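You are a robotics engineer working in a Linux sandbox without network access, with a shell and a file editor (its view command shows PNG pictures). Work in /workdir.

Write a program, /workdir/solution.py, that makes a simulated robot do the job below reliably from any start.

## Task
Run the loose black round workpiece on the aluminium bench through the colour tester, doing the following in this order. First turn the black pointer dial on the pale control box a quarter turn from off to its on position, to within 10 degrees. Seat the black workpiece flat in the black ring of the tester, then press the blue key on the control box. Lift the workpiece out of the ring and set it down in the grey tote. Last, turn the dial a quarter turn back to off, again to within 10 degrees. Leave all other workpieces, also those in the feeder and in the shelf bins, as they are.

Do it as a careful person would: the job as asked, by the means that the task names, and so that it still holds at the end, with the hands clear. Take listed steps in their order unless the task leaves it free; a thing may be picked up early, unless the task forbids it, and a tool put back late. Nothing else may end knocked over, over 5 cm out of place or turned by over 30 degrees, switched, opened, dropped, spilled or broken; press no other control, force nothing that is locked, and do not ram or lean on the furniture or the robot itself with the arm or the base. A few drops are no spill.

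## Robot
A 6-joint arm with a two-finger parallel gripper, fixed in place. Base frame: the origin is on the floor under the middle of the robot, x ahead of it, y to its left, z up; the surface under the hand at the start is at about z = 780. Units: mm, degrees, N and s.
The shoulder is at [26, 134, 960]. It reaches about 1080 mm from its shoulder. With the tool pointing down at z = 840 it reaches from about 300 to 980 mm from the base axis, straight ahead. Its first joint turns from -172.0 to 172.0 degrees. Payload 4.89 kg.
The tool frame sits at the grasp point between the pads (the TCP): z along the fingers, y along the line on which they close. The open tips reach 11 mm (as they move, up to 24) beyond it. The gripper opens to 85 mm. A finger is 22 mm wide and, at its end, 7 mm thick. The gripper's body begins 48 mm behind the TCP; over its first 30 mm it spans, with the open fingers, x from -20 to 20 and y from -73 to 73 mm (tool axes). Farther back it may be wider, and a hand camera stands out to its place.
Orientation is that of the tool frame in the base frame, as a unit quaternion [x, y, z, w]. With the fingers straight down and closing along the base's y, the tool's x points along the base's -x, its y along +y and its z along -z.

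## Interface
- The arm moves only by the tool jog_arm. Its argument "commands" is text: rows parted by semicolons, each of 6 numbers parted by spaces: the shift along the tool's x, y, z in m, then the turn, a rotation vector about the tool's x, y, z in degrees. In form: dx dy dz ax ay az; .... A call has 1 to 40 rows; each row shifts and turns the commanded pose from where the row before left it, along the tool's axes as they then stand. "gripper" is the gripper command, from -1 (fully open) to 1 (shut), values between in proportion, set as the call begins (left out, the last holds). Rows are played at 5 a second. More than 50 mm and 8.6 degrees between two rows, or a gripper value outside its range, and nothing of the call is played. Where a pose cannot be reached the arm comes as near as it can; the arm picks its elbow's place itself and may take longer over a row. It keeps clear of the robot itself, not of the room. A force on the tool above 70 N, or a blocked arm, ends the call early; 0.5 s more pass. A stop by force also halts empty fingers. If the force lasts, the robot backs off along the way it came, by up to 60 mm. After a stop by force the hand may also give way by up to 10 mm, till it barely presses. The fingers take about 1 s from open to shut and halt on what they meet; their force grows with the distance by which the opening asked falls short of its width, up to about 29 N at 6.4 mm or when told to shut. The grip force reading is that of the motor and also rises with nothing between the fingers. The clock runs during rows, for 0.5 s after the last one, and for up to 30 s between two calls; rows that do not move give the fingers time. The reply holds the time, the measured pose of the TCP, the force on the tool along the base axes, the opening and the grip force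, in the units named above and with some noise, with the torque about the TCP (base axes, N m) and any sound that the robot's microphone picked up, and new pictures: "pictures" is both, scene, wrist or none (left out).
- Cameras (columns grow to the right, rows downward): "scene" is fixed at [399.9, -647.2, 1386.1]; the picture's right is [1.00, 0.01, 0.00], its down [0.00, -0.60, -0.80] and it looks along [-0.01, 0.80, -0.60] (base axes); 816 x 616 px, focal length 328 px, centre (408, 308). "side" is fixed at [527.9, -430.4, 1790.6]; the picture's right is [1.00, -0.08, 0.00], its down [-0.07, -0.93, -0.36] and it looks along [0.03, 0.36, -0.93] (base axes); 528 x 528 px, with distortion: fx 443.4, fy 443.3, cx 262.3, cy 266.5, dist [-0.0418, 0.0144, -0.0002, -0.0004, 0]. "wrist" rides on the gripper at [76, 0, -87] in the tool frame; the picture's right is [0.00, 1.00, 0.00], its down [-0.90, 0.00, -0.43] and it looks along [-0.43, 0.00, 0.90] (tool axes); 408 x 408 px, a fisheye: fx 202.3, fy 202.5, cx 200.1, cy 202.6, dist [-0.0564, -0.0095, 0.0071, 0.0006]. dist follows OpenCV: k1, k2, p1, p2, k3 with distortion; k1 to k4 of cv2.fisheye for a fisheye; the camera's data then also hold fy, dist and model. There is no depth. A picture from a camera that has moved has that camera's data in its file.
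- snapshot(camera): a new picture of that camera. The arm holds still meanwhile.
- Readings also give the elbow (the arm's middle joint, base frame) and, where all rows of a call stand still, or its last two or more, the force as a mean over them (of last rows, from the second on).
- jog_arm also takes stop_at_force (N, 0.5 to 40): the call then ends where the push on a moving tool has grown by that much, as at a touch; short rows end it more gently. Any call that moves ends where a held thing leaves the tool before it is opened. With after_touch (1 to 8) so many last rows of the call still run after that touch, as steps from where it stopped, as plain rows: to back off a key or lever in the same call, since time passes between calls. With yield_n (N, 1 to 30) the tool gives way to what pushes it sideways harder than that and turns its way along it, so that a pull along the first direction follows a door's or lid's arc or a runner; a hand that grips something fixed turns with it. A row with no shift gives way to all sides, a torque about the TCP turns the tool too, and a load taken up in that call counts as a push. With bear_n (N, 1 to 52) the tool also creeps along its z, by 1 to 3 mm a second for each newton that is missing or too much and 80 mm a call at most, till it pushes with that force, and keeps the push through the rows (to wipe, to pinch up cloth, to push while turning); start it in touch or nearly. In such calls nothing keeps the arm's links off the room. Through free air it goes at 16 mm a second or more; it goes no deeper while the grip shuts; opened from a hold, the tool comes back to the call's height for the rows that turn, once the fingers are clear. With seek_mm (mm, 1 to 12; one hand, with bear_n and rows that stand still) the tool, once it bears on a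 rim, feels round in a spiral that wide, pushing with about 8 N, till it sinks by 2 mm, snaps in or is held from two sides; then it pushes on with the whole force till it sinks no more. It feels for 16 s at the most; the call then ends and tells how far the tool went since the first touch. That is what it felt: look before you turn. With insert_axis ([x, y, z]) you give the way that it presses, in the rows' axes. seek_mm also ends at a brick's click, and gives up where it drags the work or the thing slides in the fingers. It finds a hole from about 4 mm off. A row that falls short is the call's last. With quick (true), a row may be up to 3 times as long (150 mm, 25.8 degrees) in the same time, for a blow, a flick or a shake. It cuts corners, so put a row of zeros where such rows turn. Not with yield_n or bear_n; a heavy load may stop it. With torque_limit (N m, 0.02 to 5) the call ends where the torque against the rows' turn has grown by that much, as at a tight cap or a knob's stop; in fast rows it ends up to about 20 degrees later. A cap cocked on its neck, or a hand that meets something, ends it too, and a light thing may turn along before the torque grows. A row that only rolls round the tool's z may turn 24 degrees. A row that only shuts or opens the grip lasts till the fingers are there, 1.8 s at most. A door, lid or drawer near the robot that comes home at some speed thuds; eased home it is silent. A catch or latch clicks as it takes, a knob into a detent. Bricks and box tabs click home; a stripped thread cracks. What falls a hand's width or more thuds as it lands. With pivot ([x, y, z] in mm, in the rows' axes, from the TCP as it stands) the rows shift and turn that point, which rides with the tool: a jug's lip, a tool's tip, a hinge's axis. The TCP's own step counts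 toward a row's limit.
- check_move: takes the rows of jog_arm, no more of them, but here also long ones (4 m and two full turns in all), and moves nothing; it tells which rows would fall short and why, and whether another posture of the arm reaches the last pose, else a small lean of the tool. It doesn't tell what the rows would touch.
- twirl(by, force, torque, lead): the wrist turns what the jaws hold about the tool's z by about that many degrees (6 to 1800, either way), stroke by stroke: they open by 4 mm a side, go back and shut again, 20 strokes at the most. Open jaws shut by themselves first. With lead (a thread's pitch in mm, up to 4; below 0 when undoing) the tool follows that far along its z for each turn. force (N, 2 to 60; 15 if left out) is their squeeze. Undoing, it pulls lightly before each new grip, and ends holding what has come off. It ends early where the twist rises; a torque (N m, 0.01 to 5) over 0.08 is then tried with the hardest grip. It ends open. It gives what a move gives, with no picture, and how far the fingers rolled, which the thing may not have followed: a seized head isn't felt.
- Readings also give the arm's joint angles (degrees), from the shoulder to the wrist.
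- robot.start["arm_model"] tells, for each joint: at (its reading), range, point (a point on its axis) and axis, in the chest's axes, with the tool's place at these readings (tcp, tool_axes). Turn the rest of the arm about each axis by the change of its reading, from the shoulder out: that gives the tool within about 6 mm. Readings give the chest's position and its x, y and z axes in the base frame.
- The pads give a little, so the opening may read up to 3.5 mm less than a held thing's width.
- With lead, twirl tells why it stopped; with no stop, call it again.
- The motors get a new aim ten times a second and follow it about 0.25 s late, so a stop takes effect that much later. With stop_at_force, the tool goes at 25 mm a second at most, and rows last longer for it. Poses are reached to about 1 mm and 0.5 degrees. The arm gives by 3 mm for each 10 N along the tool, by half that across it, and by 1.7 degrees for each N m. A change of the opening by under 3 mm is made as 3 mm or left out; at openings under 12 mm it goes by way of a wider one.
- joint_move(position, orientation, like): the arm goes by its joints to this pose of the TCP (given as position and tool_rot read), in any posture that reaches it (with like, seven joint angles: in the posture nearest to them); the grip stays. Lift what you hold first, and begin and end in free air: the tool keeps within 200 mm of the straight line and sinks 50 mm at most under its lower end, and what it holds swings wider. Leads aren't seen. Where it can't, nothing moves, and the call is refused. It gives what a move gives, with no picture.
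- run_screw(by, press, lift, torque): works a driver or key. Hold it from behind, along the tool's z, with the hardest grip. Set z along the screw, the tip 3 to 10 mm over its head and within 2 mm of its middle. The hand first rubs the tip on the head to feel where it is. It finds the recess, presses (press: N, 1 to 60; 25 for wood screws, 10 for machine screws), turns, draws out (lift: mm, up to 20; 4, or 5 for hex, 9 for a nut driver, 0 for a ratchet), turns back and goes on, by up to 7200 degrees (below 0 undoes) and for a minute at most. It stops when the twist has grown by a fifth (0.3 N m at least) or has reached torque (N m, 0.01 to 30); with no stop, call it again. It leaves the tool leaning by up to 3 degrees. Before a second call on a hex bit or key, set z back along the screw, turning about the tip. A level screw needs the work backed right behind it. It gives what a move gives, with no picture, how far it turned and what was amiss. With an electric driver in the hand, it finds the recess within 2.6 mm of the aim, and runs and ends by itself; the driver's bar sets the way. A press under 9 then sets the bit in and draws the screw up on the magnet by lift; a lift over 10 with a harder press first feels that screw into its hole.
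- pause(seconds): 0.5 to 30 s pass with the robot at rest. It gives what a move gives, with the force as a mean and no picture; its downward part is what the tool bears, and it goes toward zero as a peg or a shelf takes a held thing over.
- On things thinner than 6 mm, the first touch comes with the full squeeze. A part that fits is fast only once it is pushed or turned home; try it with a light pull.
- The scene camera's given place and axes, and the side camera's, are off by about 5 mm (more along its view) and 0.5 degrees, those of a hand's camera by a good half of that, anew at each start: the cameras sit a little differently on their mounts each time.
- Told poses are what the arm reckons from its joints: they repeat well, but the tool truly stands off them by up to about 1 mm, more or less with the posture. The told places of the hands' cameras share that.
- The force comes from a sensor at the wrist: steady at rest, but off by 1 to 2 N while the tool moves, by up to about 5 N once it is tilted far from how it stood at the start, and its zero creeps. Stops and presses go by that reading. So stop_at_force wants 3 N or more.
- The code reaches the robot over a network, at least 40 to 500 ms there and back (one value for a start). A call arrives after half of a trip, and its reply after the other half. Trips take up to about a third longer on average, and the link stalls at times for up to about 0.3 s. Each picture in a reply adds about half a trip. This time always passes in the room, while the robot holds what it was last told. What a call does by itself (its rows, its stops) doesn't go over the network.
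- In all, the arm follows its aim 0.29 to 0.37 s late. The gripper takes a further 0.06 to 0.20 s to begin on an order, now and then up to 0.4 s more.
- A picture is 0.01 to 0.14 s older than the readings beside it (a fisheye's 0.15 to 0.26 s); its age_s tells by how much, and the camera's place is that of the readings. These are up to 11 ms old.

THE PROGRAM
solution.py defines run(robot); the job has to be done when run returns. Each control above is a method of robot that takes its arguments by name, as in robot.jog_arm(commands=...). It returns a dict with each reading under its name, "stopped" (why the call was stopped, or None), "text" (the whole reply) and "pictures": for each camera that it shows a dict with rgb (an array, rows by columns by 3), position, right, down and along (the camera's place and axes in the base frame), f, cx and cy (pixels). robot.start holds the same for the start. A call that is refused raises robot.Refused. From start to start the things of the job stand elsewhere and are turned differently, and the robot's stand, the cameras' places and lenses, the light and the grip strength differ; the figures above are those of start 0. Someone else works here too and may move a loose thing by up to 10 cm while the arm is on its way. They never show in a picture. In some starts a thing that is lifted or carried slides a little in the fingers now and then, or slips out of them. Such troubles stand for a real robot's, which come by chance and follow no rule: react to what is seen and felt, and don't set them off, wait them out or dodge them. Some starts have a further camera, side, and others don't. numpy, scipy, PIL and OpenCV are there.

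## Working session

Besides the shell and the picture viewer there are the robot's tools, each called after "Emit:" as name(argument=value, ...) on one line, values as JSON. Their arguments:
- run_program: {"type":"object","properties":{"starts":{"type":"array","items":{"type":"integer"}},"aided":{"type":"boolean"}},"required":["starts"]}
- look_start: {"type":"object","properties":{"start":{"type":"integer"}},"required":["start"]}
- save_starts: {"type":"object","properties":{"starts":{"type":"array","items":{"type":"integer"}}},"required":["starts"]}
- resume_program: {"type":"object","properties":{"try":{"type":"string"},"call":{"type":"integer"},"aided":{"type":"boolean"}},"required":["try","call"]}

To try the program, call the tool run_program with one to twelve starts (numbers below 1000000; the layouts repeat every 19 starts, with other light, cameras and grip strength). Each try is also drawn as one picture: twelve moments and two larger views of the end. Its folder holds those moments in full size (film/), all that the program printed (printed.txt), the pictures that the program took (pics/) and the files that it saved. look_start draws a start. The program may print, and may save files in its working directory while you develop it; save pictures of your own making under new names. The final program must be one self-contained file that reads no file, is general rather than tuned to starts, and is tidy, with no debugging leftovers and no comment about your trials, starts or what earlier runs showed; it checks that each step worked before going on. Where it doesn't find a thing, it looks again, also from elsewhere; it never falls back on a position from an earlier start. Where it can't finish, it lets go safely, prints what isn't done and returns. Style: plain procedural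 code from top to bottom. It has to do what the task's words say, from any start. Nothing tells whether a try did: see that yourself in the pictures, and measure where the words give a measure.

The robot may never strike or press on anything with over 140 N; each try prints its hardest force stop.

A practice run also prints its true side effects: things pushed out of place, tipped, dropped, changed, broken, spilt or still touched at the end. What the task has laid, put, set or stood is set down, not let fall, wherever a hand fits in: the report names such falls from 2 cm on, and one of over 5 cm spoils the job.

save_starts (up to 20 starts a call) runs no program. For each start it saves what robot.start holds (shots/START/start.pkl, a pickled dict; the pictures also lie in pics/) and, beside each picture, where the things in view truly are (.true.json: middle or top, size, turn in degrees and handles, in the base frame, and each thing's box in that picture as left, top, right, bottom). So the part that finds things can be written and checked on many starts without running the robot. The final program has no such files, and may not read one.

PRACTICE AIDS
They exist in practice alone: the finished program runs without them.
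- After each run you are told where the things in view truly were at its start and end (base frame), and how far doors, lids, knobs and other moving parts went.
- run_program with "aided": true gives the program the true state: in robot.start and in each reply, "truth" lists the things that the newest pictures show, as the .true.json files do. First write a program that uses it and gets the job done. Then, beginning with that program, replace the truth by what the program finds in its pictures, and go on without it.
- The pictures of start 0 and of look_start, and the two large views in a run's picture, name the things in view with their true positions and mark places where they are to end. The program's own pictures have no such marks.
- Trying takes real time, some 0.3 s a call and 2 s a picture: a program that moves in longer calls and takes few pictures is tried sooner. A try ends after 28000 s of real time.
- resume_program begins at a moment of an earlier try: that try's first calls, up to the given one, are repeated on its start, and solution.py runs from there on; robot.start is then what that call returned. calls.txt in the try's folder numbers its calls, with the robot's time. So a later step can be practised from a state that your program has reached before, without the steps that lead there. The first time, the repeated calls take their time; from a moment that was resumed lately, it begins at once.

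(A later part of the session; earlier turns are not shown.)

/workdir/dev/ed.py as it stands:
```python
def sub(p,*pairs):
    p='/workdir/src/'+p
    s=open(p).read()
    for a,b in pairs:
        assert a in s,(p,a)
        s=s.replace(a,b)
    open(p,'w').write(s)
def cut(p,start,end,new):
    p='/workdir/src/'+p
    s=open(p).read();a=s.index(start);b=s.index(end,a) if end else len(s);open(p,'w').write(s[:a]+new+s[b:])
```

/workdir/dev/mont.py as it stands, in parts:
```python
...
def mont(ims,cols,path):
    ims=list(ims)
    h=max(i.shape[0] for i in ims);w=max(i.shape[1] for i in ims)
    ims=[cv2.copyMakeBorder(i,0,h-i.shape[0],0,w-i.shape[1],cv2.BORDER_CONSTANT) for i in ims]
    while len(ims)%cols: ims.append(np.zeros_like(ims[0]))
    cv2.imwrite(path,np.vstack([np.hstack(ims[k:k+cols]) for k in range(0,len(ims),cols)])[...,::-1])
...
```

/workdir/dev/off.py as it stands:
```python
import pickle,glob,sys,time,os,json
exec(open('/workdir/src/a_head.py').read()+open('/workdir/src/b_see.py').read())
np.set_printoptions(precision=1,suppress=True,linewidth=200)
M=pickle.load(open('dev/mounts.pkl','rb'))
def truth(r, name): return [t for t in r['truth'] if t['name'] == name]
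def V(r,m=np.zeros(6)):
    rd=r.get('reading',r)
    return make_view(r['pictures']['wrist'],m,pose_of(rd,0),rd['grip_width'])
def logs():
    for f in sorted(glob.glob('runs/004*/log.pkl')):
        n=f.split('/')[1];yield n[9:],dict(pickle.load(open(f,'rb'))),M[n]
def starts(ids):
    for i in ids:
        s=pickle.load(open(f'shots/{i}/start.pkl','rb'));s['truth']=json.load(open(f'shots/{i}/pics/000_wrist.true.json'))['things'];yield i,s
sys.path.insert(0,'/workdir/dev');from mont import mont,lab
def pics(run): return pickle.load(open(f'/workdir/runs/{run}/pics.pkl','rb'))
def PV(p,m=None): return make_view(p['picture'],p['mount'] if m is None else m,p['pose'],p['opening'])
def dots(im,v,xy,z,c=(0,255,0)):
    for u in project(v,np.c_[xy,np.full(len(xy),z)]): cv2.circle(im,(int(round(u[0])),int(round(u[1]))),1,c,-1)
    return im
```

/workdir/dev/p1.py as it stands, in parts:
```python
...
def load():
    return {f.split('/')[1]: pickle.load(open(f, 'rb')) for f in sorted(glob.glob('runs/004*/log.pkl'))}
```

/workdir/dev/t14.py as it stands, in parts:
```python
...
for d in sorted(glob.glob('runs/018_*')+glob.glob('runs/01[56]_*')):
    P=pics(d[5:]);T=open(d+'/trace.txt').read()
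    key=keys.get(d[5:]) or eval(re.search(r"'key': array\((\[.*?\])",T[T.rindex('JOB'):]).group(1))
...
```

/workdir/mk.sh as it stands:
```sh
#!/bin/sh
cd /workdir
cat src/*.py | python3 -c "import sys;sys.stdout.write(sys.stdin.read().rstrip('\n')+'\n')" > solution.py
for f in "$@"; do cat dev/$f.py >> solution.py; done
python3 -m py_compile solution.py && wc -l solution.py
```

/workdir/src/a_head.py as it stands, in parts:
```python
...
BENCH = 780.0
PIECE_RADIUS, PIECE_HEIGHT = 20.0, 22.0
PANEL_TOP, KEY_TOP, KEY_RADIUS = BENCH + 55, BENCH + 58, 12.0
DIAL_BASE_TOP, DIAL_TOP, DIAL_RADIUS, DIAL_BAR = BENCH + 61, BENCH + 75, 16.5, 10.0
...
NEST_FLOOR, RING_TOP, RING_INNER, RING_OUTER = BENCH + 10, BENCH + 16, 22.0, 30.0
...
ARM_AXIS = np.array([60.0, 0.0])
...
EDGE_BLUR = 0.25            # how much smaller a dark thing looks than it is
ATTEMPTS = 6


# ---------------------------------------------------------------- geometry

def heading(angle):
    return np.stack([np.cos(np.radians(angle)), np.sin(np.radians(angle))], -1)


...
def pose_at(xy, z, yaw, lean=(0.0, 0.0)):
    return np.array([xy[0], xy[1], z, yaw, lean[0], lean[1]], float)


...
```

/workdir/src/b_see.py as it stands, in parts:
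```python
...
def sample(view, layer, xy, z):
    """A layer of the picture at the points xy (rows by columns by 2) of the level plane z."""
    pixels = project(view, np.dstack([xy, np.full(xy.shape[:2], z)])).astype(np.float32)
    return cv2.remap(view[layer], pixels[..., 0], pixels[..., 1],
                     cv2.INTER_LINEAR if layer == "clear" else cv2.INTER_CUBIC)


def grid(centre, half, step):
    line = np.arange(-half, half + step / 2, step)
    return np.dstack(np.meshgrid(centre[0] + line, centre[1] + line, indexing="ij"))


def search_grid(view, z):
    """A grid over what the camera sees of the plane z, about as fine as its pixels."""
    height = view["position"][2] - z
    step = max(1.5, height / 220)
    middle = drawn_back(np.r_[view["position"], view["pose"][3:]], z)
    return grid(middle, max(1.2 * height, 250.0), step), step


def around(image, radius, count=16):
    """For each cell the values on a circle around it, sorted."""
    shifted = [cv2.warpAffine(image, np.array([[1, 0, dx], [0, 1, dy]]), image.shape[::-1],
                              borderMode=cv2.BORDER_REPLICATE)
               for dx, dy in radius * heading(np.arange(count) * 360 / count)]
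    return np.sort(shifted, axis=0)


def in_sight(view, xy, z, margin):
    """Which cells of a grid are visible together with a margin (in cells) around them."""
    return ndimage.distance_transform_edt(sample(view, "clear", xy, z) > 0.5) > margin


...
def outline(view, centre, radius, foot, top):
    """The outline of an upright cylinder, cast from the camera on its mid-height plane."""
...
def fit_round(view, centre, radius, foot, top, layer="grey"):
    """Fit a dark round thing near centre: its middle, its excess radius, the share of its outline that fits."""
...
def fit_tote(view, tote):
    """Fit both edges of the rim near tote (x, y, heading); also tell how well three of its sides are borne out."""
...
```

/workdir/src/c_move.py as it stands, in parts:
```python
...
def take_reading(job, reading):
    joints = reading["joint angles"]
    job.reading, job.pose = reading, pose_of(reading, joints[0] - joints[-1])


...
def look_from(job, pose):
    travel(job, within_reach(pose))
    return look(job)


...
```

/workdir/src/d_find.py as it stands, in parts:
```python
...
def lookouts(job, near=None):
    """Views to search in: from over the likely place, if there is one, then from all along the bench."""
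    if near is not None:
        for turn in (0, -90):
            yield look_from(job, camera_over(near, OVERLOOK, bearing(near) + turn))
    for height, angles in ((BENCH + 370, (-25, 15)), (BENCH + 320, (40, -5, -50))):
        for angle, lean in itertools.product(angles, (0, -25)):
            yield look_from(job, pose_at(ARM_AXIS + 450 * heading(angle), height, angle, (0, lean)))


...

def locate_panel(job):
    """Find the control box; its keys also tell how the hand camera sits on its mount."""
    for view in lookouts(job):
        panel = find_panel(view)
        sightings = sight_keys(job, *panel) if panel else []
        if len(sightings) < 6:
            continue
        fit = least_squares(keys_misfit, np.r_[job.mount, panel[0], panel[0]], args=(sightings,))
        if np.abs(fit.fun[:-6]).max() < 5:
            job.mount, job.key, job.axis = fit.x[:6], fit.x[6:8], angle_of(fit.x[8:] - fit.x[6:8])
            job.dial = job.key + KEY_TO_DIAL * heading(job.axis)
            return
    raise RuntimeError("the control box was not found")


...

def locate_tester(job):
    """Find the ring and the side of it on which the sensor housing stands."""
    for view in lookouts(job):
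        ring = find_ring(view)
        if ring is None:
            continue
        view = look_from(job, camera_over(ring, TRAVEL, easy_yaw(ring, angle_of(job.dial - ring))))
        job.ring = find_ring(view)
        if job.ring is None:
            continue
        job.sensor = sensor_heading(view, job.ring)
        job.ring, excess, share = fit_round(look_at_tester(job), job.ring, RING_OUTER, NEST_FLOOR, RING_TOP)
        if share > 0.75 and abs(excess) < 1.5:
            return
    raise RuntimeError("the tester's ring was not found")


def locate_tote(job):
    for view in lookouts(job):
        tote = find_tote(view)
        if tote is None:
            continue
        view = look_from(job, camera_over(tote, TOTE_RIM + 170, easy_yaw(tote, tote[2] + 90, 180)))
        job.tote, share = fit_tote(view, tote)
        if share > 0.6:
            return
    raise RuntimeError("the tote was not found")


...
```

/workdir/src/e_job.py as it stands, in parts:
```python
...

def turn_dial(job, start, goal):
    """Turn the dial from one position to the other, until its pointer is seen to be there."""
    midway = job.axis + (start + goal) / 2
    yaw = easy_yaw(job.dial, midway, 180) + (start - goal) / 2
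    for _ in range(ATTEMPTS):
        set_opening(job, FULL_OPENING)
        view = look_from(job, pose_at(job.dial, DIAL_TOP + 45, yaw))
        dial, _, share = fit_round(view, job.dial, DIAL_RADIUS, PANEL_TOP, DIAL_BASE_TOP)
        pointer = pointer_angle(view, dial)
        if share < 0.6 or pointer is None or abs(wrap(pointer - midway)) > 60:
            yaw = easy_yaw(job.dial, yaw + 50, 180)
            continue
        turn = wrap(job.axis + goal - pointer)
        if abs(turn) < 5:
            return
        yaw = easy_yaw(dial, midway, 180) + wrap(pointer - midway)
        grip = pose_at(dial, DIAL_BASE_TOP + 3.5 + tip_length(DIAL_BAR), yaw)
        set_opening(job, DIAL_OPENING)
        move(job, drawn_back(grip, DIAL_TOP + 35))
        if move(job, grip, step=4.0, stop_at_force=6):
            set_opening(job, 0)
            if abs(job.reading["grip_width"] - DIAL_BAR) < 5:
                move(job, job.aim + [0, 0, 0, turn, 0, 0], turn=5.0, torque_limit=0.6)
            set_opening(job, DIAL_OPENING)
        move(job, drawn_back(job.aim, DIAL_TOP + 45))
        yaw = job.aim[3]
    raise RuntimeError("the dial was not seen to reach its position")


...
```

View /workdir/v/m.png

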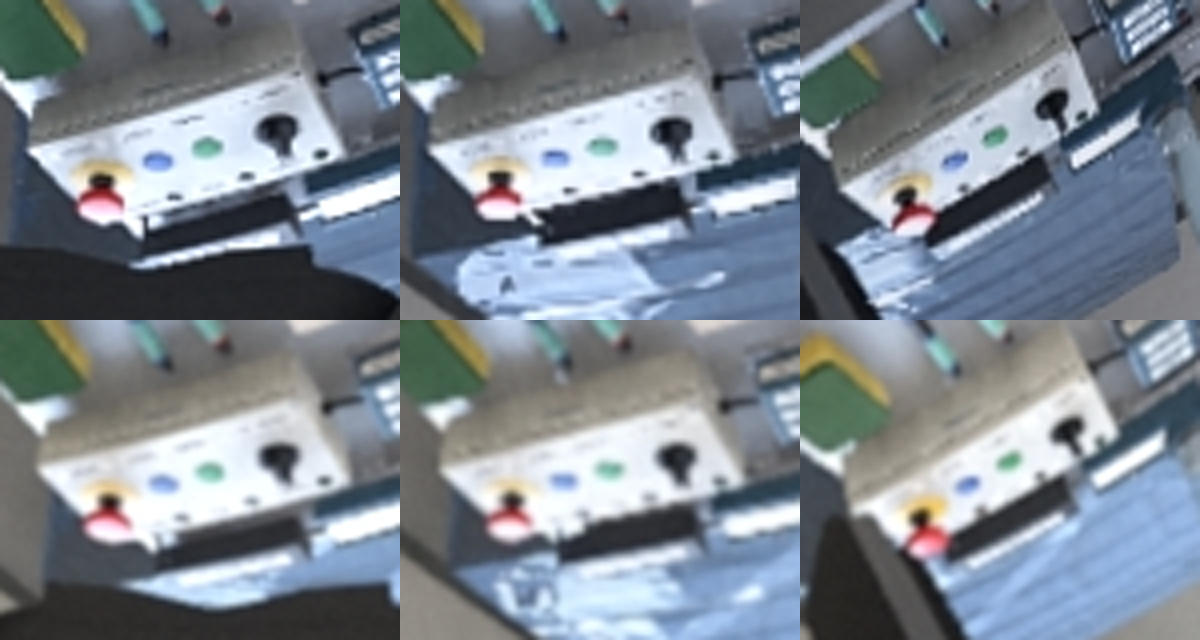

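```bash
cd /workdir && ls shots | head -30; python3 - <<'EOF'
exec(open('dev/off.py').read())
ims=[]
for i,s in starts([0,7]):
    p=s['pictures']['scene']; im=p['rgb'].copy()
    R=np.stack([p['right'],p['down'],p['along']])
    def pr(x):
        l=R@(np.array(x,float)-p['position']); return (int(p['cx']+p['f']*l[0]/l[2]),int(p['cy']+p['f']*l[1]/l[2]))
    print(i,[ (t['name'],t.get('centre')) for t in json.load(open(f'shots/{i}/pics/000_scene.true.json'))['things'] if 'TEST' in t['name']])
    im=cv2.resize(im,None,fx=1.6,fy=1.6,interpolation=cv2.INTER_CUBIC)
    P=lambda x:tuple(int(1.6*c) for c in pr(x))
    for a in (-50,-25,0,25):
        xy=ARM_AXIS+650*heading(a)
        cv2.line(im,P([*xy,780]),P([*xy,1100]),(0,255,0),1); cv2.circle(im,P([*xy,780]),3,(255,0,0),-1)
    ims.append(im[:800,300:1200])
mont(ims,2,'v/m.png')
EOF
```

```text
0
1
10
11
12
13
14
15
16
17
18
2
3
4
5
6
7
8
9
0 [('TEST key', [820.0, -316.0, 837.0])]
7 [('TEST key', [770.0, -366.0, 837.0])]
```

View /workdir/v/m.png

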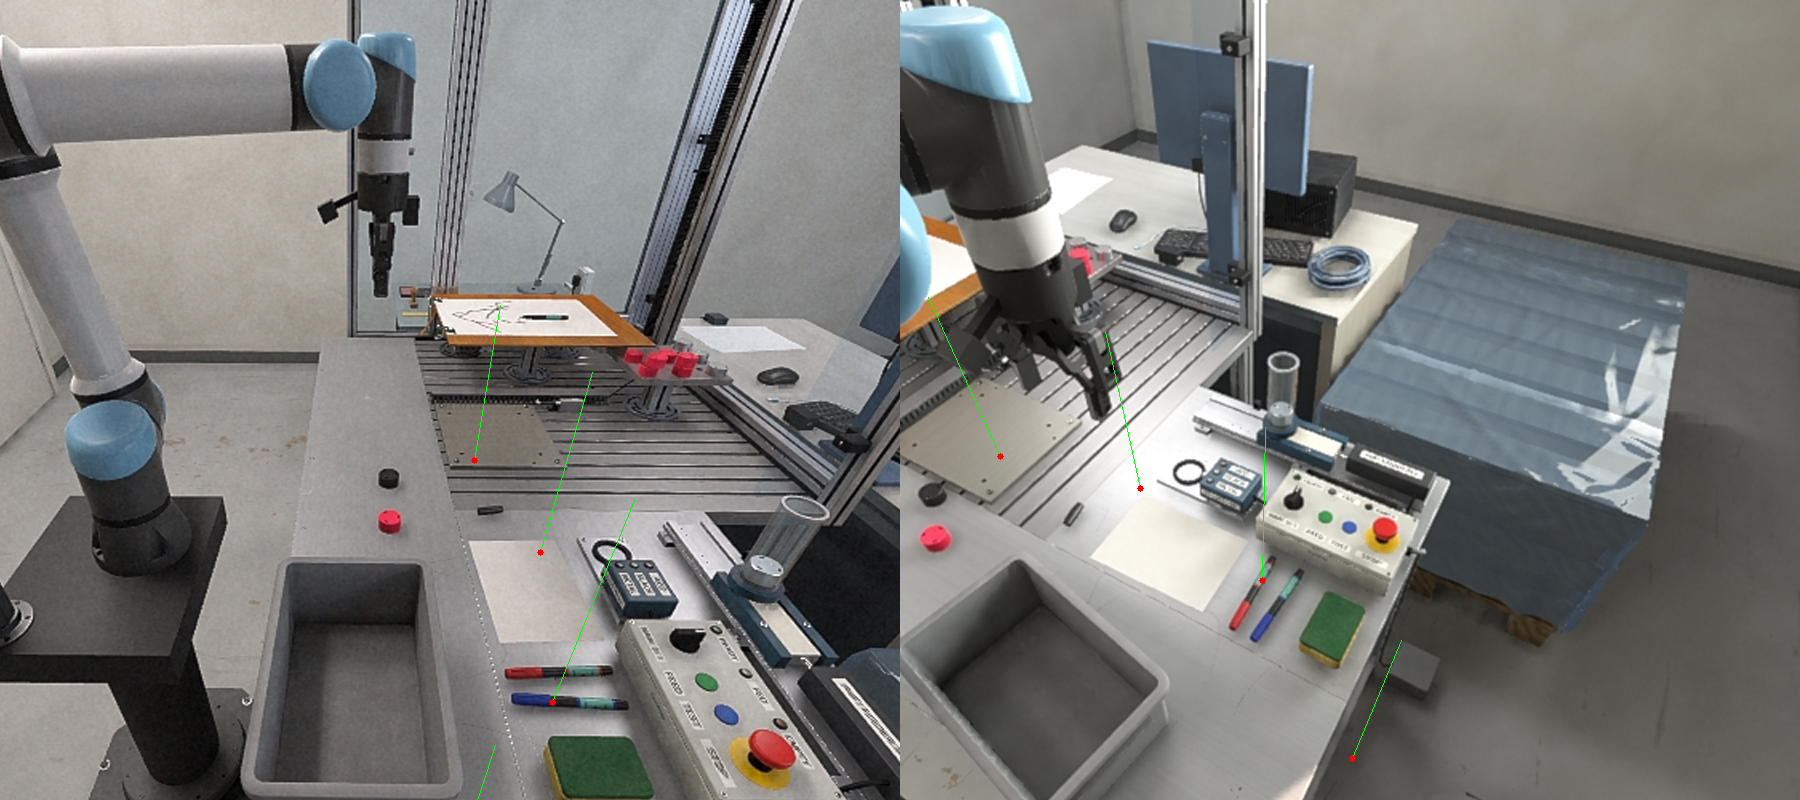

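```bash
cd /workdir && cat > dev/t15.py <<'EOF'
exec(open('dev/off.py').read())
import re
from numpy import array
def ring_score(view,ring):
    z = (NEST_FLOOR + RING_TOP) / 2
    xy, step = search_grid(view, z)
    light = cv2.GaussianBlur(sample(view, "light", xy, z), (0, 0), 1.2 / step)
    bright = np.minimum(around(light, 11 / step)[1], around(light, 37 / step)[4])
    score = (bright - around(light, 26 / step)[13]) * in_sight(view, xy, z, 30 / step)
    near=np.linalg.norm(xy-ring,axis=2)<15
    return score[near].max() if near.any() else -1, score[np.linalg.norm(xy-ring,axis=2)>40].max()
def ridge(view,dial):
    angles = np.arange(0, 360, 1.0)
    line = dial + heading(angles)[:, None] * np.arange(12.0, 19.5)[:, None]
    middle, left, right = [sample(view, "light", line + side * heading(angles + 90)[:, None], DIAL_TOP).mean(1) for side in (0.0, 3.2, -3.2)]
    return (middle - np.maximum(left, right)).max()
def distinct(view,xy,floor):
    centre, excess, share = fit_round(view, xy, PIECE_RADIUS, floor, floor + PIECE_HEIGHT)
    points, normals = outline(view, centre, PIECE_RADIUS, floor, floor + PIECE_HEIGHT)
    inside, outside = sample(view, "light", np.array([points - 4 * normals, points + 4 * normals]), floor + PIECE_HEIGHT / 2)
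    return share + min(np.percentile(outside - inside, 25), 0.3), excess, dark(view,centre,floor+22,11.)
def dark(view,xy,z,half):
    inside, outside = [sample(view, "light", grid(xy, size, size / 15), z) for size in (half, 45.0)]
    return np.percentile(outside, 70) - np.percentile(inside, 90)
f=lambda *a:'/'.join('%.2f'%x for x in a)
for d in sorted(sum((glob.glob(f'runs/{r}_*') for r in sys.argv[1:]),[])):
    P=pics(d[5:]);T=open(d+'/trace.txt').read()
    J=eval(T[T.rindex('JOB')+4:].replace('np.float64',''))
    if 'tote' not in J: continue
    o=[]
    K=[p for p in P if p['where']=='locate_panel'][-4:]
    fits=[fit_round(PV(p,J['mount']),J['key']+n*41*heading(J['axis']),KEY_RADIUS,PANEL_TOP,KEY_TOP,'red') for p in K for n in (0,1)]
    o.append('keys '+f(*sorted(x[2] for x in fits)[:3],max(abs(x[1]) for x in fits)))
    R=[p for p in P if p['where']=='locate_tester']
    o.append('ring%d '%len(R)+' '.join(f(ring_score(PV(p),J['ring'])[0],*fit_round(PV(p),J['ring'],RING_OUTER,NEST_FLOOR,RING_TOP)[:0:-1]) for p in R[-3:]))
    R=[p for p in P if p['where']=='locate_tote']
    o.append('tote%d '%len(R)+f(*[fit_tote(PV(p),J['tote'])[1] for p in R[:2]]))
    D=[(fit_round(PV(p),J['dial'],DIAL_RADIUS,PANEL_TOP,DIAL_BASE_TOP),PV(p)) for p in P if p['where']=='turn_dial']
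    o.append('dial%d '%len(D)+f(min(x[2] for x,v in D),min(ridge(v,x[0]) for x,v in D)))
    pcs=[]
    for m in re.finditer(r'flat_piece view#(\d+) \[(.*?)\] ([\d.]+) = (\S+)',T):
        pcs.append(f(*distinct(PV(P[int(m[1])]),np.array(m[2].split(),float),float(m[3])))+('N' if m[4]=='None' else ''))
    o.append('pc '+' '.join(pcs))
    o.append('dk '+f(*[dark(PV(P[int(m[1])]),np.array(m[2].split(),float),float(m[3]),12.) for m in re.finditer(r'is_dark view#(\d+) \[(.*?)\] ([\d.]+) 12',T)]))
    print(d[14:],*o,sep=' |')
EOF
python3 dev/t15.py 015 016 018
```

```text
1001 |keys 1.00/1.00/1.00/0.49 |ring4 0.98/1.00/-1.21 0.92/1.00/-0.32 0.89/1.00/-0.10 |tote2 0.97/0.92 |dial4 0.90/1.39 |pc 1.30/-0.32/0.82 1.29/0.06/0.61 |dk 0.92/0.83
1002 |keys 1.00/1.00/1.00/0.58 |ring4 0.64/1.00/-1.03 0.80/0.99/-0.36 0.84/1.00/-0.10 |tote2 0.88/0.83 |dial4 0.90/1.25 |pc 1.30/-0.56/0.78 1.18/0.24/0.65 |dk 0.94/0.80
1003 |keys 1.00/1.00/1.00/0.72 |ring4 0.62/1.00/-1.21 0.87/0.96/-0.58 0.88/1.00/-0.32 |tote2 0.88/0.96 |dial4 0.90/1.15 |pc 1.30/-0.48/0.95 1.30/-0.48/0.94 1.24/-0.21/0.75 |dk 0.07/0.96/0.77
1004 |keys 1.00/1.00/1.00/0.32 |ring3 0.84/1.00/-0.60 0.95/0.99/-0.18 0.93/1.00/-0.03 |tote2 0.92/0.97 |dial4 0.89/1.65 |pc 1.30/-0.17/0.92 1.29/0.35/0.53 |dk 1.00/0.83
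1005 |keys 1.00/1.00/1.00/0.39 |ring4 1.05/1.00/-0.64 0.92/1.00/-0.18 0.90/1.00/0.02 |tote2 0.92/0.96 |dial4 0.89/1.57 |pc 1.30/-0.25/1.01 1.30/-0.24/0.95 1.27/0.22/0.60 |dk 0.00/0.88/0.77
1006 |keys 1.00/1.00/1.00/0.41 |ring4 1.37/1.00/-0.19 0.89/1.00/-0.28 0.89/1.00/-0.18 |tote2 0.84/0.97 |dial4 0.90/1.55 |pc 1.30/-0.31/0.93 1.23/-0.02/0.52 |dk 1.07/0.76
1007 |keys 1.00/1.00/1.00/0.40 |ring3 0.87/1.00/-0.83 0.94/1.00/-0.23 0.90/1.00/0.07 |tote2 0.96/0.99 |dial4 0.89/1.57 |pc 1.30/-0.29/0.94 1.26/0.17/0.56 |dk 0.99/0.78
1008 |keys 1.00/1.00/1.00/0.66 |ring4 0.67/1.00/-1.15 0.87/1.00/-0.55 0.87/1.00/-0.41 |tote14 0.76/0.92 |dial4 0.92/1.09 |pc 1.30/-0.54/0.93 |dk 1.13/0.84
1009 |keys 1.00/1.00/1.00/0.45 |ring4 1.13/1.00/-1.06 0.89/0.97/-0.30 0.89/1.00/-0.16 |tote2 1.00/0.97 |dial4 0.90/1.54 |pc 1.30/-0.34/1.02 1.29/-0.01/0.64 |dk 0.98/0.82
1010 |keys 1.00/1.00/1.00/0.47 |ring4 0.99/1.00/-1.14 0.90/0.97/-0.27 0.88/1.00/-0.21 |tote2 0.95/0.97 |dial4 0.90/1.38 |pc 1.30/-0.39/0.91 1.30/-0.05/0.65 |dk 1.02/0.79
1008 |keys 1.00/1.00/1.00/0.69 |ring4 0.69/1.00/-1.15 0.92/0.99/-0.56 0.87/1.00/-0.39 |tote2 0.73/0.83 |dial4 0.94/1.08 |pc 1.30/-0.56/0.91 1.18/-0.11/0.60 |dk 1.14/0.88
1011 |keys 1.00/1.00/1.00/0.68 |ring4 0.68/1.00/-1.27 0.87/1.00/-0.54 0.90/1.00/-0.31 |tote2 0.70/0.94 |dial4 0.92/1.10 |pc 1.30/-0.48/0.88 1.24/-0.02/0.61 |dk 0.86/0.81
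1012 |keys 1.00/1.00/1.00/0.55 |ring4 0.86/1.00/-1.00 0.93/0.99/-0.49 0.92/1.00/-0.31 |tote2 0.81/0.91 |dial4 0.89/1.36 |pc 1.30/-0.49/0.90 1.27/0.10/0.52 |dk 0.94/0.81
1013 |keys 1.00/1.00/1.00/0.63 |ring4 0.75/1.00/-1.10 0.89/0.99/-0.43 0.91/1.00/-0.24 |tote2 0.90/0.84 |dial4 0.92/1.35 |pc 1.30/-0.47/0.83 1.30/-0.39/0.95 1.27/0.02/0.68 |dk 0.18/0.78/0.79
2014 |keys 1.00/1.00/1.00/0.60 |ring3 0.73/1.00/-0.91 0.87/1.00/-0.40 0.87/1.00/-0.17 |tote2 0.98/0.97 |dial4 0.89/1.28 |pc 1.30/-0.53/0.89 1.27/0.09/0.55 |dk 0.96/0.74
2015 |keys 1.00/1.00/1.00/0.43 |ring4 0.94/1.00/-0.99 0.91/1.00/-0.19 0.92/1.00/-0.03 |tote2 0.90/0.96 |dial4 0.90/1.47 |pc 1.30/-0.33/0.94 1.19/0.12/0.52 |dk 0.98/0.79
2016 |keys 1.00/1.00/1.00/0.49 |ring4 0.79/1.00/-1.27 0.86/1.00/-0.32 0.85/1.00/-0.08 |tote2 1.00/0.96 |dial4 0.90/1.51 |pc 1.30/-0.42/1.00 1.30/-0.39/0.94 1.26/-0.00/0.58 |dk -0.02/0.91/0.76
2017 |keys 1.00/1.00/1.00/0.44 |ring3 0.92/1.00/-0.99 0.90/1.00/-0.22 0.88/1.00/-0.03 |tote2 0.91/0.95 |dial4 0.89/1.47 |pc 1.30/-0.32/0.94 1.30/-0.46/1.27 1.30/0.05/0.59 |dk 0.93/1.23/0.78
2019 |keys 1.00/1.00/1.00/0.45 |ring4 1.03/1.00/-1.20 0.95/1.00/-0.29 0.90/1.00/-0.03 |tote2 0.85/0.97 |dial4 0.89/1.59 |pc 1.30/-0.25/0.94 1.30/0.17/0.55 |dk 0.92/0.81
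2021 |keys 1.00/1.00/1.00/0.38 |ring4 1.20/1.00/-0.65 0.92/0.97/-0.15 0.90/1.00/-0.05 |tote2 0.95/0.95 |dial4 0.89/1.64 |pc 1.30/-0.28/0.98 1.24/0.13/0.53 |dk 0.74/0.86
2022 |keys 1.00/1.00/1.00/0.52 |ring4 1.08/1.00/-1.05 0.86/1.00/-0.31 0.91/1.00/-0.09 |tote2 0.88/0.92 |dial4 0.90/1.54 |pc 1.30/-0.25/0.92 1.30/-0.34/0.91 1.22/0.06/0.57 |dk 0.03/0.83/0.83
2023 |keys 1.00/1.00/1.00/0.40 |ring4 1.16/1.00/-0.61 0.92/1.00/-0.25 0.93/1.00/-0.07 |tote2 0.90/0.96 |dial4 0.89/1.54 |pc 1.30/-0.24/0.93 1.29/0.15/0.58 |dk 0.98/0.83
```

```bash
cd /workdir && cat > /tmp/e.py <<'EOF'
exec(open('/workdir/dev/ed.py').read())
sub('d_find.py',
('''    for height, angles in ((BENCH + 370, (-25, 15)), (BENCH + 320, (40, -5, -50))):
        for angle, lean in itertools.product(angles, (0, -25)):
            yield look_from(job, pose_at(ARM_AXIS + 450 * heading(angle), height, angle, (0, lean)))
''','''    for radius, height, angles, leans in LOOKOUTS:
        for angle, lean in itertools.product(angles, leans):
            yield look_from(job, pose_at(ARM_AXIS + radius * heading(angle), BENCH + height, angle, (0, lean)))
'''))
sub('a_head.py',
('ATTEMPTS = 6\n','''ATTEMPTS = 6

# Arcs round the robot to search from, in turn: radius, height over the bench, bearings and leans.
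LOOKOUTS = ((450, 370, (-25, 15), (0,)),
            (700, 300, (0, -25), (0,)),
            (450, 320, (-50, -5, 40), (0, -25)),
            (700, 250, (25, -12, -37), (0,)))
'''))
sub('b_see.py',('max(1.2 * height, 250.0)','max(1.4 * height, 250.0)'))
EOF
python3 /tmp/e.py; sed -n '/> seat_piece/,/> test_piece/p' runs/018_start2017/trace.txt | cut -c1-190
```

```text
> seat_piece 
  > pick_up 
    c34 t62 [ 819.  -218.9  900.2  -89.9    0.     0. ] w 56.4 F [-0.3, -0.2, 0.7]  
    > locate_piece 
      c35 t66 [ 467.5 -190.5 1149.8  -25.     0.     0.1] w 56.4 F [-0.5, -0.7, 0.6]  
      look #12
      find_pieces view#12 = ([400.8  20.9],[ 547.9 -160.3],[ 437.2 -567.4],[ 171.9 -195.5],[ 302.5 -563.4],[ 610.9 -340.4],[ 173.9 -157.3],[ 476.2 -695.8]) [0.5s]
      c37 t69 [ 472.1   -4.5 1034.8  -19.5   -0.3    0.1] w 56.4 F [-0.8, -0.5, 0.4]  
      look #13
      is_dark view#13 [401.1  21.1] 802.00 11.00 = True [0.0s]
      flat_piece view#13 [400.8  20.9] 780.00 = [401.1  21.1] [0.0s]
    < locate_piece ([401.1  21.1 780. ],None,view#13)
    plan_grasp view#13 [401.1  21.1 780. ] None = [401.1  21.1 809.8 -87.    0.    0. ] [0.4s]
    > reach_round  [401.1  21.1 809.8 -87.    0.    0. ] [401.1  21.1 780. ]
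      c39 t72 [401.3  20.5 964.5 -87.   -0.    0.2] w 56.4 F [-1.0, -0.6, 0.8]  
      c40 t81 [401.7  20.3 809.1 -87.   -0.    0.2] w 56.4 F [-0.5, -0.5, 0.6]  
      look #14
      is_dark view#14 [401.1  21.1 780. ] 791.00 12.00 = True [0.0s]
    < reach_round True
    c42 t84 [401.7  20.3 809.3 -87.   -0.    0.2] w 39.6 F [-0.2, -0.4, 0.8]  
  > carry  [694.2 -11.2] -87.00
    c43 t85 [401.5  20.5 846.8 -87.   -0.    0.2] w 39.6 F [-0.4, -0.3, 0.5]  
    c44 t89 [693.6 -12.3 846.5 -87.   -0.    0.2] w 39.6 F [-1.1, -0.1, 0.4]  
  < carry True
  > check_hold 
    look #15
    measure_piece view#15 [693.6 -11.5 817.2] = [693.1 -12.1 820.2] [0.0s]
  > set_down  [824.2 -11.1] 790.00 -87.00 3.00
    c46 t91 [824.2 -12.1 847.  -87.   -0.1  -0.2] w 39.6 F [-0.5, -0.2, 0.4]  
    c47 t93 [823.9 -11.3 838.7 -87.   -0.1  -0.4] w 39.6 F [-0.5, 0.0, 0.4]  
    c48 t96 [824.2 -11.4 819.7 -87.    0.   -0.3] w 39.6 F [-0.8, -0.1, 1.4]  stopped in row 13: the force on the tool changed by as much as was asked; the commanded po
  < set_down False
  > lay_aside 
    > carry  [694.2 -11.2] -87.00
      c49 t98 [823.9 -11.6 844.  -87.    0.   -0.3] w 39.6 F [-0.5, 0.1, 0.4]  
      c50 t100 [695.  -11.5 844.  -86.9  -0.    0.2] w 39.6 F [-0.1, 0.4, -0.5]  
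    < carry True
    > set_down  [694.2 -11.2] 780.00 -87.00 15.00
      c51 t101 [695.1 -11.4 844.  -86.9  -0.    0.2] w 39.6 F [-0.1, 0.3, -0.4]  
      c52 t102 [695.  -11.4 828.  -86.9  -0.1   0.2] w 39.6 F [-0.4, -0.3, 0.4]  
      c53 t106 [694.9 -11.7 806.  -86.9  -0.    0.2] w 39.6 F [-0.4, 0.1, 1.1]  stopped in row 14: the force on the tool changed by as much as was asked; the commanded po
      c54 t107 [694.9 -11.7 806.  -86.9  -0.    0.2] w 56.4 F [-0.3, -0.3, 0.6]  
    < set_down True
  > pick_up 
    c55 t108 [694.9 -11.7 806.  -86.9  -0.    0.2] w 56.4 F [-0.5, -0.1, 0.6]  
    c56 t110 [694.6 -11.7 869.8 -86.9  -0.    0.2] w 56.4 F [-0.6, 0.1, 0.8]  
    > locate_piece 
      c57 t113 [ 768.5  -28.6 1034.8  -13.3    0.1   -0.1] w 56.4 F [-1.0, -0.6, 0.3]  
      look #16
      find_pieces view#16 = ([693.7 -11.3],[ 839.2 -252. ],[ 828.2 -180.7],[ 972.3 -108.5],[654.7 108. ],[860.2 -73.5],[525.7 135. ],[ 617.2 -258. ]) [0.4s]
      c59 t115 [ 767.1  -28.4 1034.9  -13.3    0.1   -0.1] w 56.4 F [-0.5, -0.5, 0.5]  
      look #17
      is_dark view#17 [694.2 -11.1] 802.00 11.00 = True [0.0s]
      flat_piece view#17 [693.7 -11.3] 780.00 = [694.2 -11.1] [0.0s]
    < locate_piece ([694.2 -11.1 780. ],None,view#17)
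    plan_grasp view#17 [694.2 -11.1 780. ] None = [694.2 -11.1 809.8 -87.    0.    0. ] [0.3s]
    > reach_round  [694.2 -11.1 809.8 -87.    0.    0. ] [694.2 -11.1 780. ]
      c61 t119 [694.1 -11.3 965.3 -87.    0.    0. ] w 56.4 F [-0.3, -0.9, 0.9]  
      c62 t128 [694.5 -11.4 809.2 -86.9   0.    0. ] w 56.4 F [-0.5, -0.4, 0.8]  
      look #18
      is_dark view#18 [694.2 -11.1 780. ] 791.00 12.00 = True [0.0s]
    < reach_round True
    c64 t130 [694.5 -11.4 809.3 -86.9   0.    0. ] w 39.6 F [-0.3, -0.2, 1.2]  
  > carry  [694.2 -11.2] -87.00
    c65 t131 [693.7 -11.1 847.  -86.9   0.    0. ] w 39.6 F [-0.4, -0.1, 0.2]  
    c66 t133 [693.8 -11.1 846.9 -86.9   0.    0. ] w 39.6 F [-0.3, -0.1, 0.4]  
  < carry True
  > check_hold 
    look #19
    measure_piece view#19 [693.8 -10.8 817.6] = [693.3 -11.6 816.9] [0.0s]
  > set_down  [824.2 -11.1] 790.00 -87.00 3.00
    c68 t135 [824.7 -10.8 846.8 -86.9   0.    0. ] w 39.6 F [-0.6, 0.1, 0.3]  
    c69 t136 [824.7 -11.  841.8 -86.9   0.    0. ] w 39.6 F [-0.4, 0.4, 0.5]  
    c70 t140 [824.4 -10.9 819.7 -86.9   0.    0. ] w 39.6 F [-0.2, 0.1, 1.2]  stopped in row 14: the force on the tool changed by as much as was asked; the commanded po
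    c71 t141 [824.4 -10.9 819.7 -86.9   0.    0. ] w 56.4 F [-0.3, 0.1, 0.8]  
  < set_down True
  c72 t144 [828.4 -87.  879.  -86.9   0.    0. ] w 56.4 F [-0.5, 0.3, 0.9]  
  look #20
  piece_at_ring view#20 [824.2 -11.1] 273.00 = [823.2 -12.1] [0.0s]
< seat_piece view#20
> test_piece  view#20
```

```bash
cd /workdir && printf '\n\nLOOKOUTS = LOOKOUTS[1:] + LOOKOUTS[:1]\n' > dev/outer.py && printf '\n\nLOOKOUTS = LOOKOUTS[3:] + LOOKOUTS[:3]\n' > dev/outer2.py && ./mk.sh harness
```

```text
1027 solution.py
```

Emit:
run_program(starts=[2018,2020])

```text
start 2018: the program ran to its end; ended at 185 s after 95 calls; force stops 0; side effects: none; picture: runs/019_start2018/film.png
truly, at the start (base frame, mm): main switch middle [872.0, -268.0, 845.0], turned to 0.0 degrees (shut 0.0, open 90.0); round workpiece middle [438.0, 40.0, 791.0], turned -173.0 degrees; tester nest top [875.0, -60.0, 790.0], turned -90.0 degrees; TEST key middle [870.0, -366.0, 837.0], slid to -0.0 (shut 0.0, open 2.0); crate top [490.0, -353.0, 784.0], turned -90.0 degrees; round workpiece middle [550.0, -33.0, 791.0], turned -90.0 degrees; marker cap middle [702.0, 60.0, 787.0], turned -83.0 degrees
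truly, at the end (base frame, mm): main switch middle [872.0, -268.0, 845.0], turned to 0.0 degrees (shut 0.0, open 90.0); round workpiece middle [488.0, -376.0, 795.0], turned -170.0 degrees; tester nest top [875.0, -60.0, 790.0], turned -90.0 degrees; TEST key middle [870.0, -366.0, 837.0], slid to -0.0 (shut 0.0, open 2.0); crate top [490.0, -353.0, 784.0], turned -90.0 degrees; FEED key middle [870.0, -325.0, 837.0], slid to -0.0 (shut 0.0, open 2.0); emergency stop button middle [875.0, -418.0, 859.0], slid to 0.0 (shut 0.0, open 6.0); round workpiece middle [1030.0, -160.0, 856.0], turned -10.0 degrees; red ink marker middle [728.0, -278.0, 787.0], turned -87.0 degrees; blue ink marker middle [728.0, -322.0, 787.0], turned -93.0 degrees; round workpiece middle [1030.0, -160.0, 834.0], turned -50.0 degrees; feeder pusher middle [1030.0, -237.0, 812.0], slid to 0.0 (shut 0.0, open 75.0); marker cap middle [675.0, -281.0, 789.0], turned -87.0 degrees; sponge middle [720.0, -410.0, 796.0]; marker cap middle [675.0, -319.0, 789.0], turned -93.0 degrees; pen test card middle [728.0, -120.0, 780.0], turned -88.0 degrees
truly, parts that move: main switch turns from 0 (shut) to 90 (open) degrees: 0 at the start, 0 to 89.9 on the way, 0 at the end; TEST key slides from 0 (shut) to 2 (open) mm: -0 at the start, -0 to 1.5 on the way, -0 at the end; FEED key slides from 0 (shut) to 2 (open) mm: -0 at the start, -0 to -0 on the way, -0 at the end; emergency stop button slides from 0 (shut) to 6 (open) mm: 0 at the start, 0 to 0 on the way, 0 at the end; feeder pusher slides from 0 (shut) to 75 (open) mm: 0 at the start, 0 to 0 on the way, 0 at the end

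start 2020: the program ran to its end; ended at 202 s after 99 calls; force stops 0; side effects: none; picture: runs/019_start2020/film.png
truly, at the start (base frame, mm): main switch middle [872.0, -318.0, 845.0], turned to 0.0 degrees (shut 0.0, open 90.0); round workpiece middle [380.0, 106.0, 791.0], turned 144.0 degrees; tester nest top [875.0, -110.0, 790.0], turned -90.0 degrees; TEST key middle [870.0, -416.0, 837.0], slid to -0.0 (shut 0.0, open 2.0); crate top [490.0, -176.0, 784.0], turned -90.0 degrees; grey tote middle [490.0, -176.0, 840.0], turned -90.0 degrees
truly, at the end (base frame, mm): main switch middle [872.0, -318.0, 845.0], turned to 0.2 degrees (shut 0.0, open 90.0); round workpiece middle [492.0, -196.0, 795.0], turned 170.0 degrees; tester nest top [875.0, -110.0, 790.0], turned -90.0 degrees; TEST key middle [870.0, -416.0, 837.0], slid to -0.0 (shut 0.0, open 2.0); crate top [490.0, -176.0, 784.0], turned -90.0 degrees; FEED key middle [870.0, -375.0, 837.0], slid to -0.0 (shut 0.0, open 2.0); emergency stop button middle [875.0, -468.0, 859.0], slid to 0.0 (shut 0.0, open 6.0); red ink marker middle [728.0, -328.0, 787.0], turned -87.0 degrees; round workpiece middle [1030.0, -210.0, 856.0], turned -10.0 degrees; blue ink marker middle [728.0, -372.0, 787.0], turned -93.0 degrees; round workpiece middle [1030.0, -210.0, 834.0], turned -50.0 degrees; feeder pusher middle [1030.0, -287.0, 812.0], slid to 0.0 (shut 0.0, open 75.0); marker cap middle [675.0, -331.0, 789.0], turned -87.0 degrees; marker cap middle [675.0, -369.0, 789.0], turned -93.0 degrees; sponge middle [720.0, -460.0, 796.0]; pen test card middle [728.0, -170.0, 780.0], turned -88.0 degrees
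truly, parts that move: main switch turns from 0 (shut) to 90 (open) degrees: 0 at the start, 0 to 90 on the way, 0.2 at the end; TEST key slides from 0 (shut) to 2 (open) mm: -0 at the start, -0 to 1.5 on the way, -0 at the end; FEED key slides from 0 (shut) to 2 (open) mm: -0 at the start, -0 to -0 on the way, -0 at the end; emergency stop button slides from 0 (shut) to 6 (open) mm: 0 at the start, 0 to 0 on the way, 0 at the end; feeder pusher slides from 0 (shut) to 75 (open) mm: 0 at the start, 0 to 0 on the way, 0 at the end; top bench drawer unit drawer slides from 0 (shut) to 455 (open) mm: 0 at the start, 0 to 0 on the way, 0 at the end
```

```bash
cd /workdir && cat > dev/survey.py <<'EOF'


def _run0(robot):
    job = SimpleNamespace(robot=robot, mount=np.zeros(6), piece=None, hold=None, width=2 * PIECE_RADIUS, shut=False)
    take_reading(job, robot.start)
    job.aim = job.pose
    for view in lookouts(job):
        pass
EOF
./mk.sh harness survey
```

```text
1035 solution.py
```

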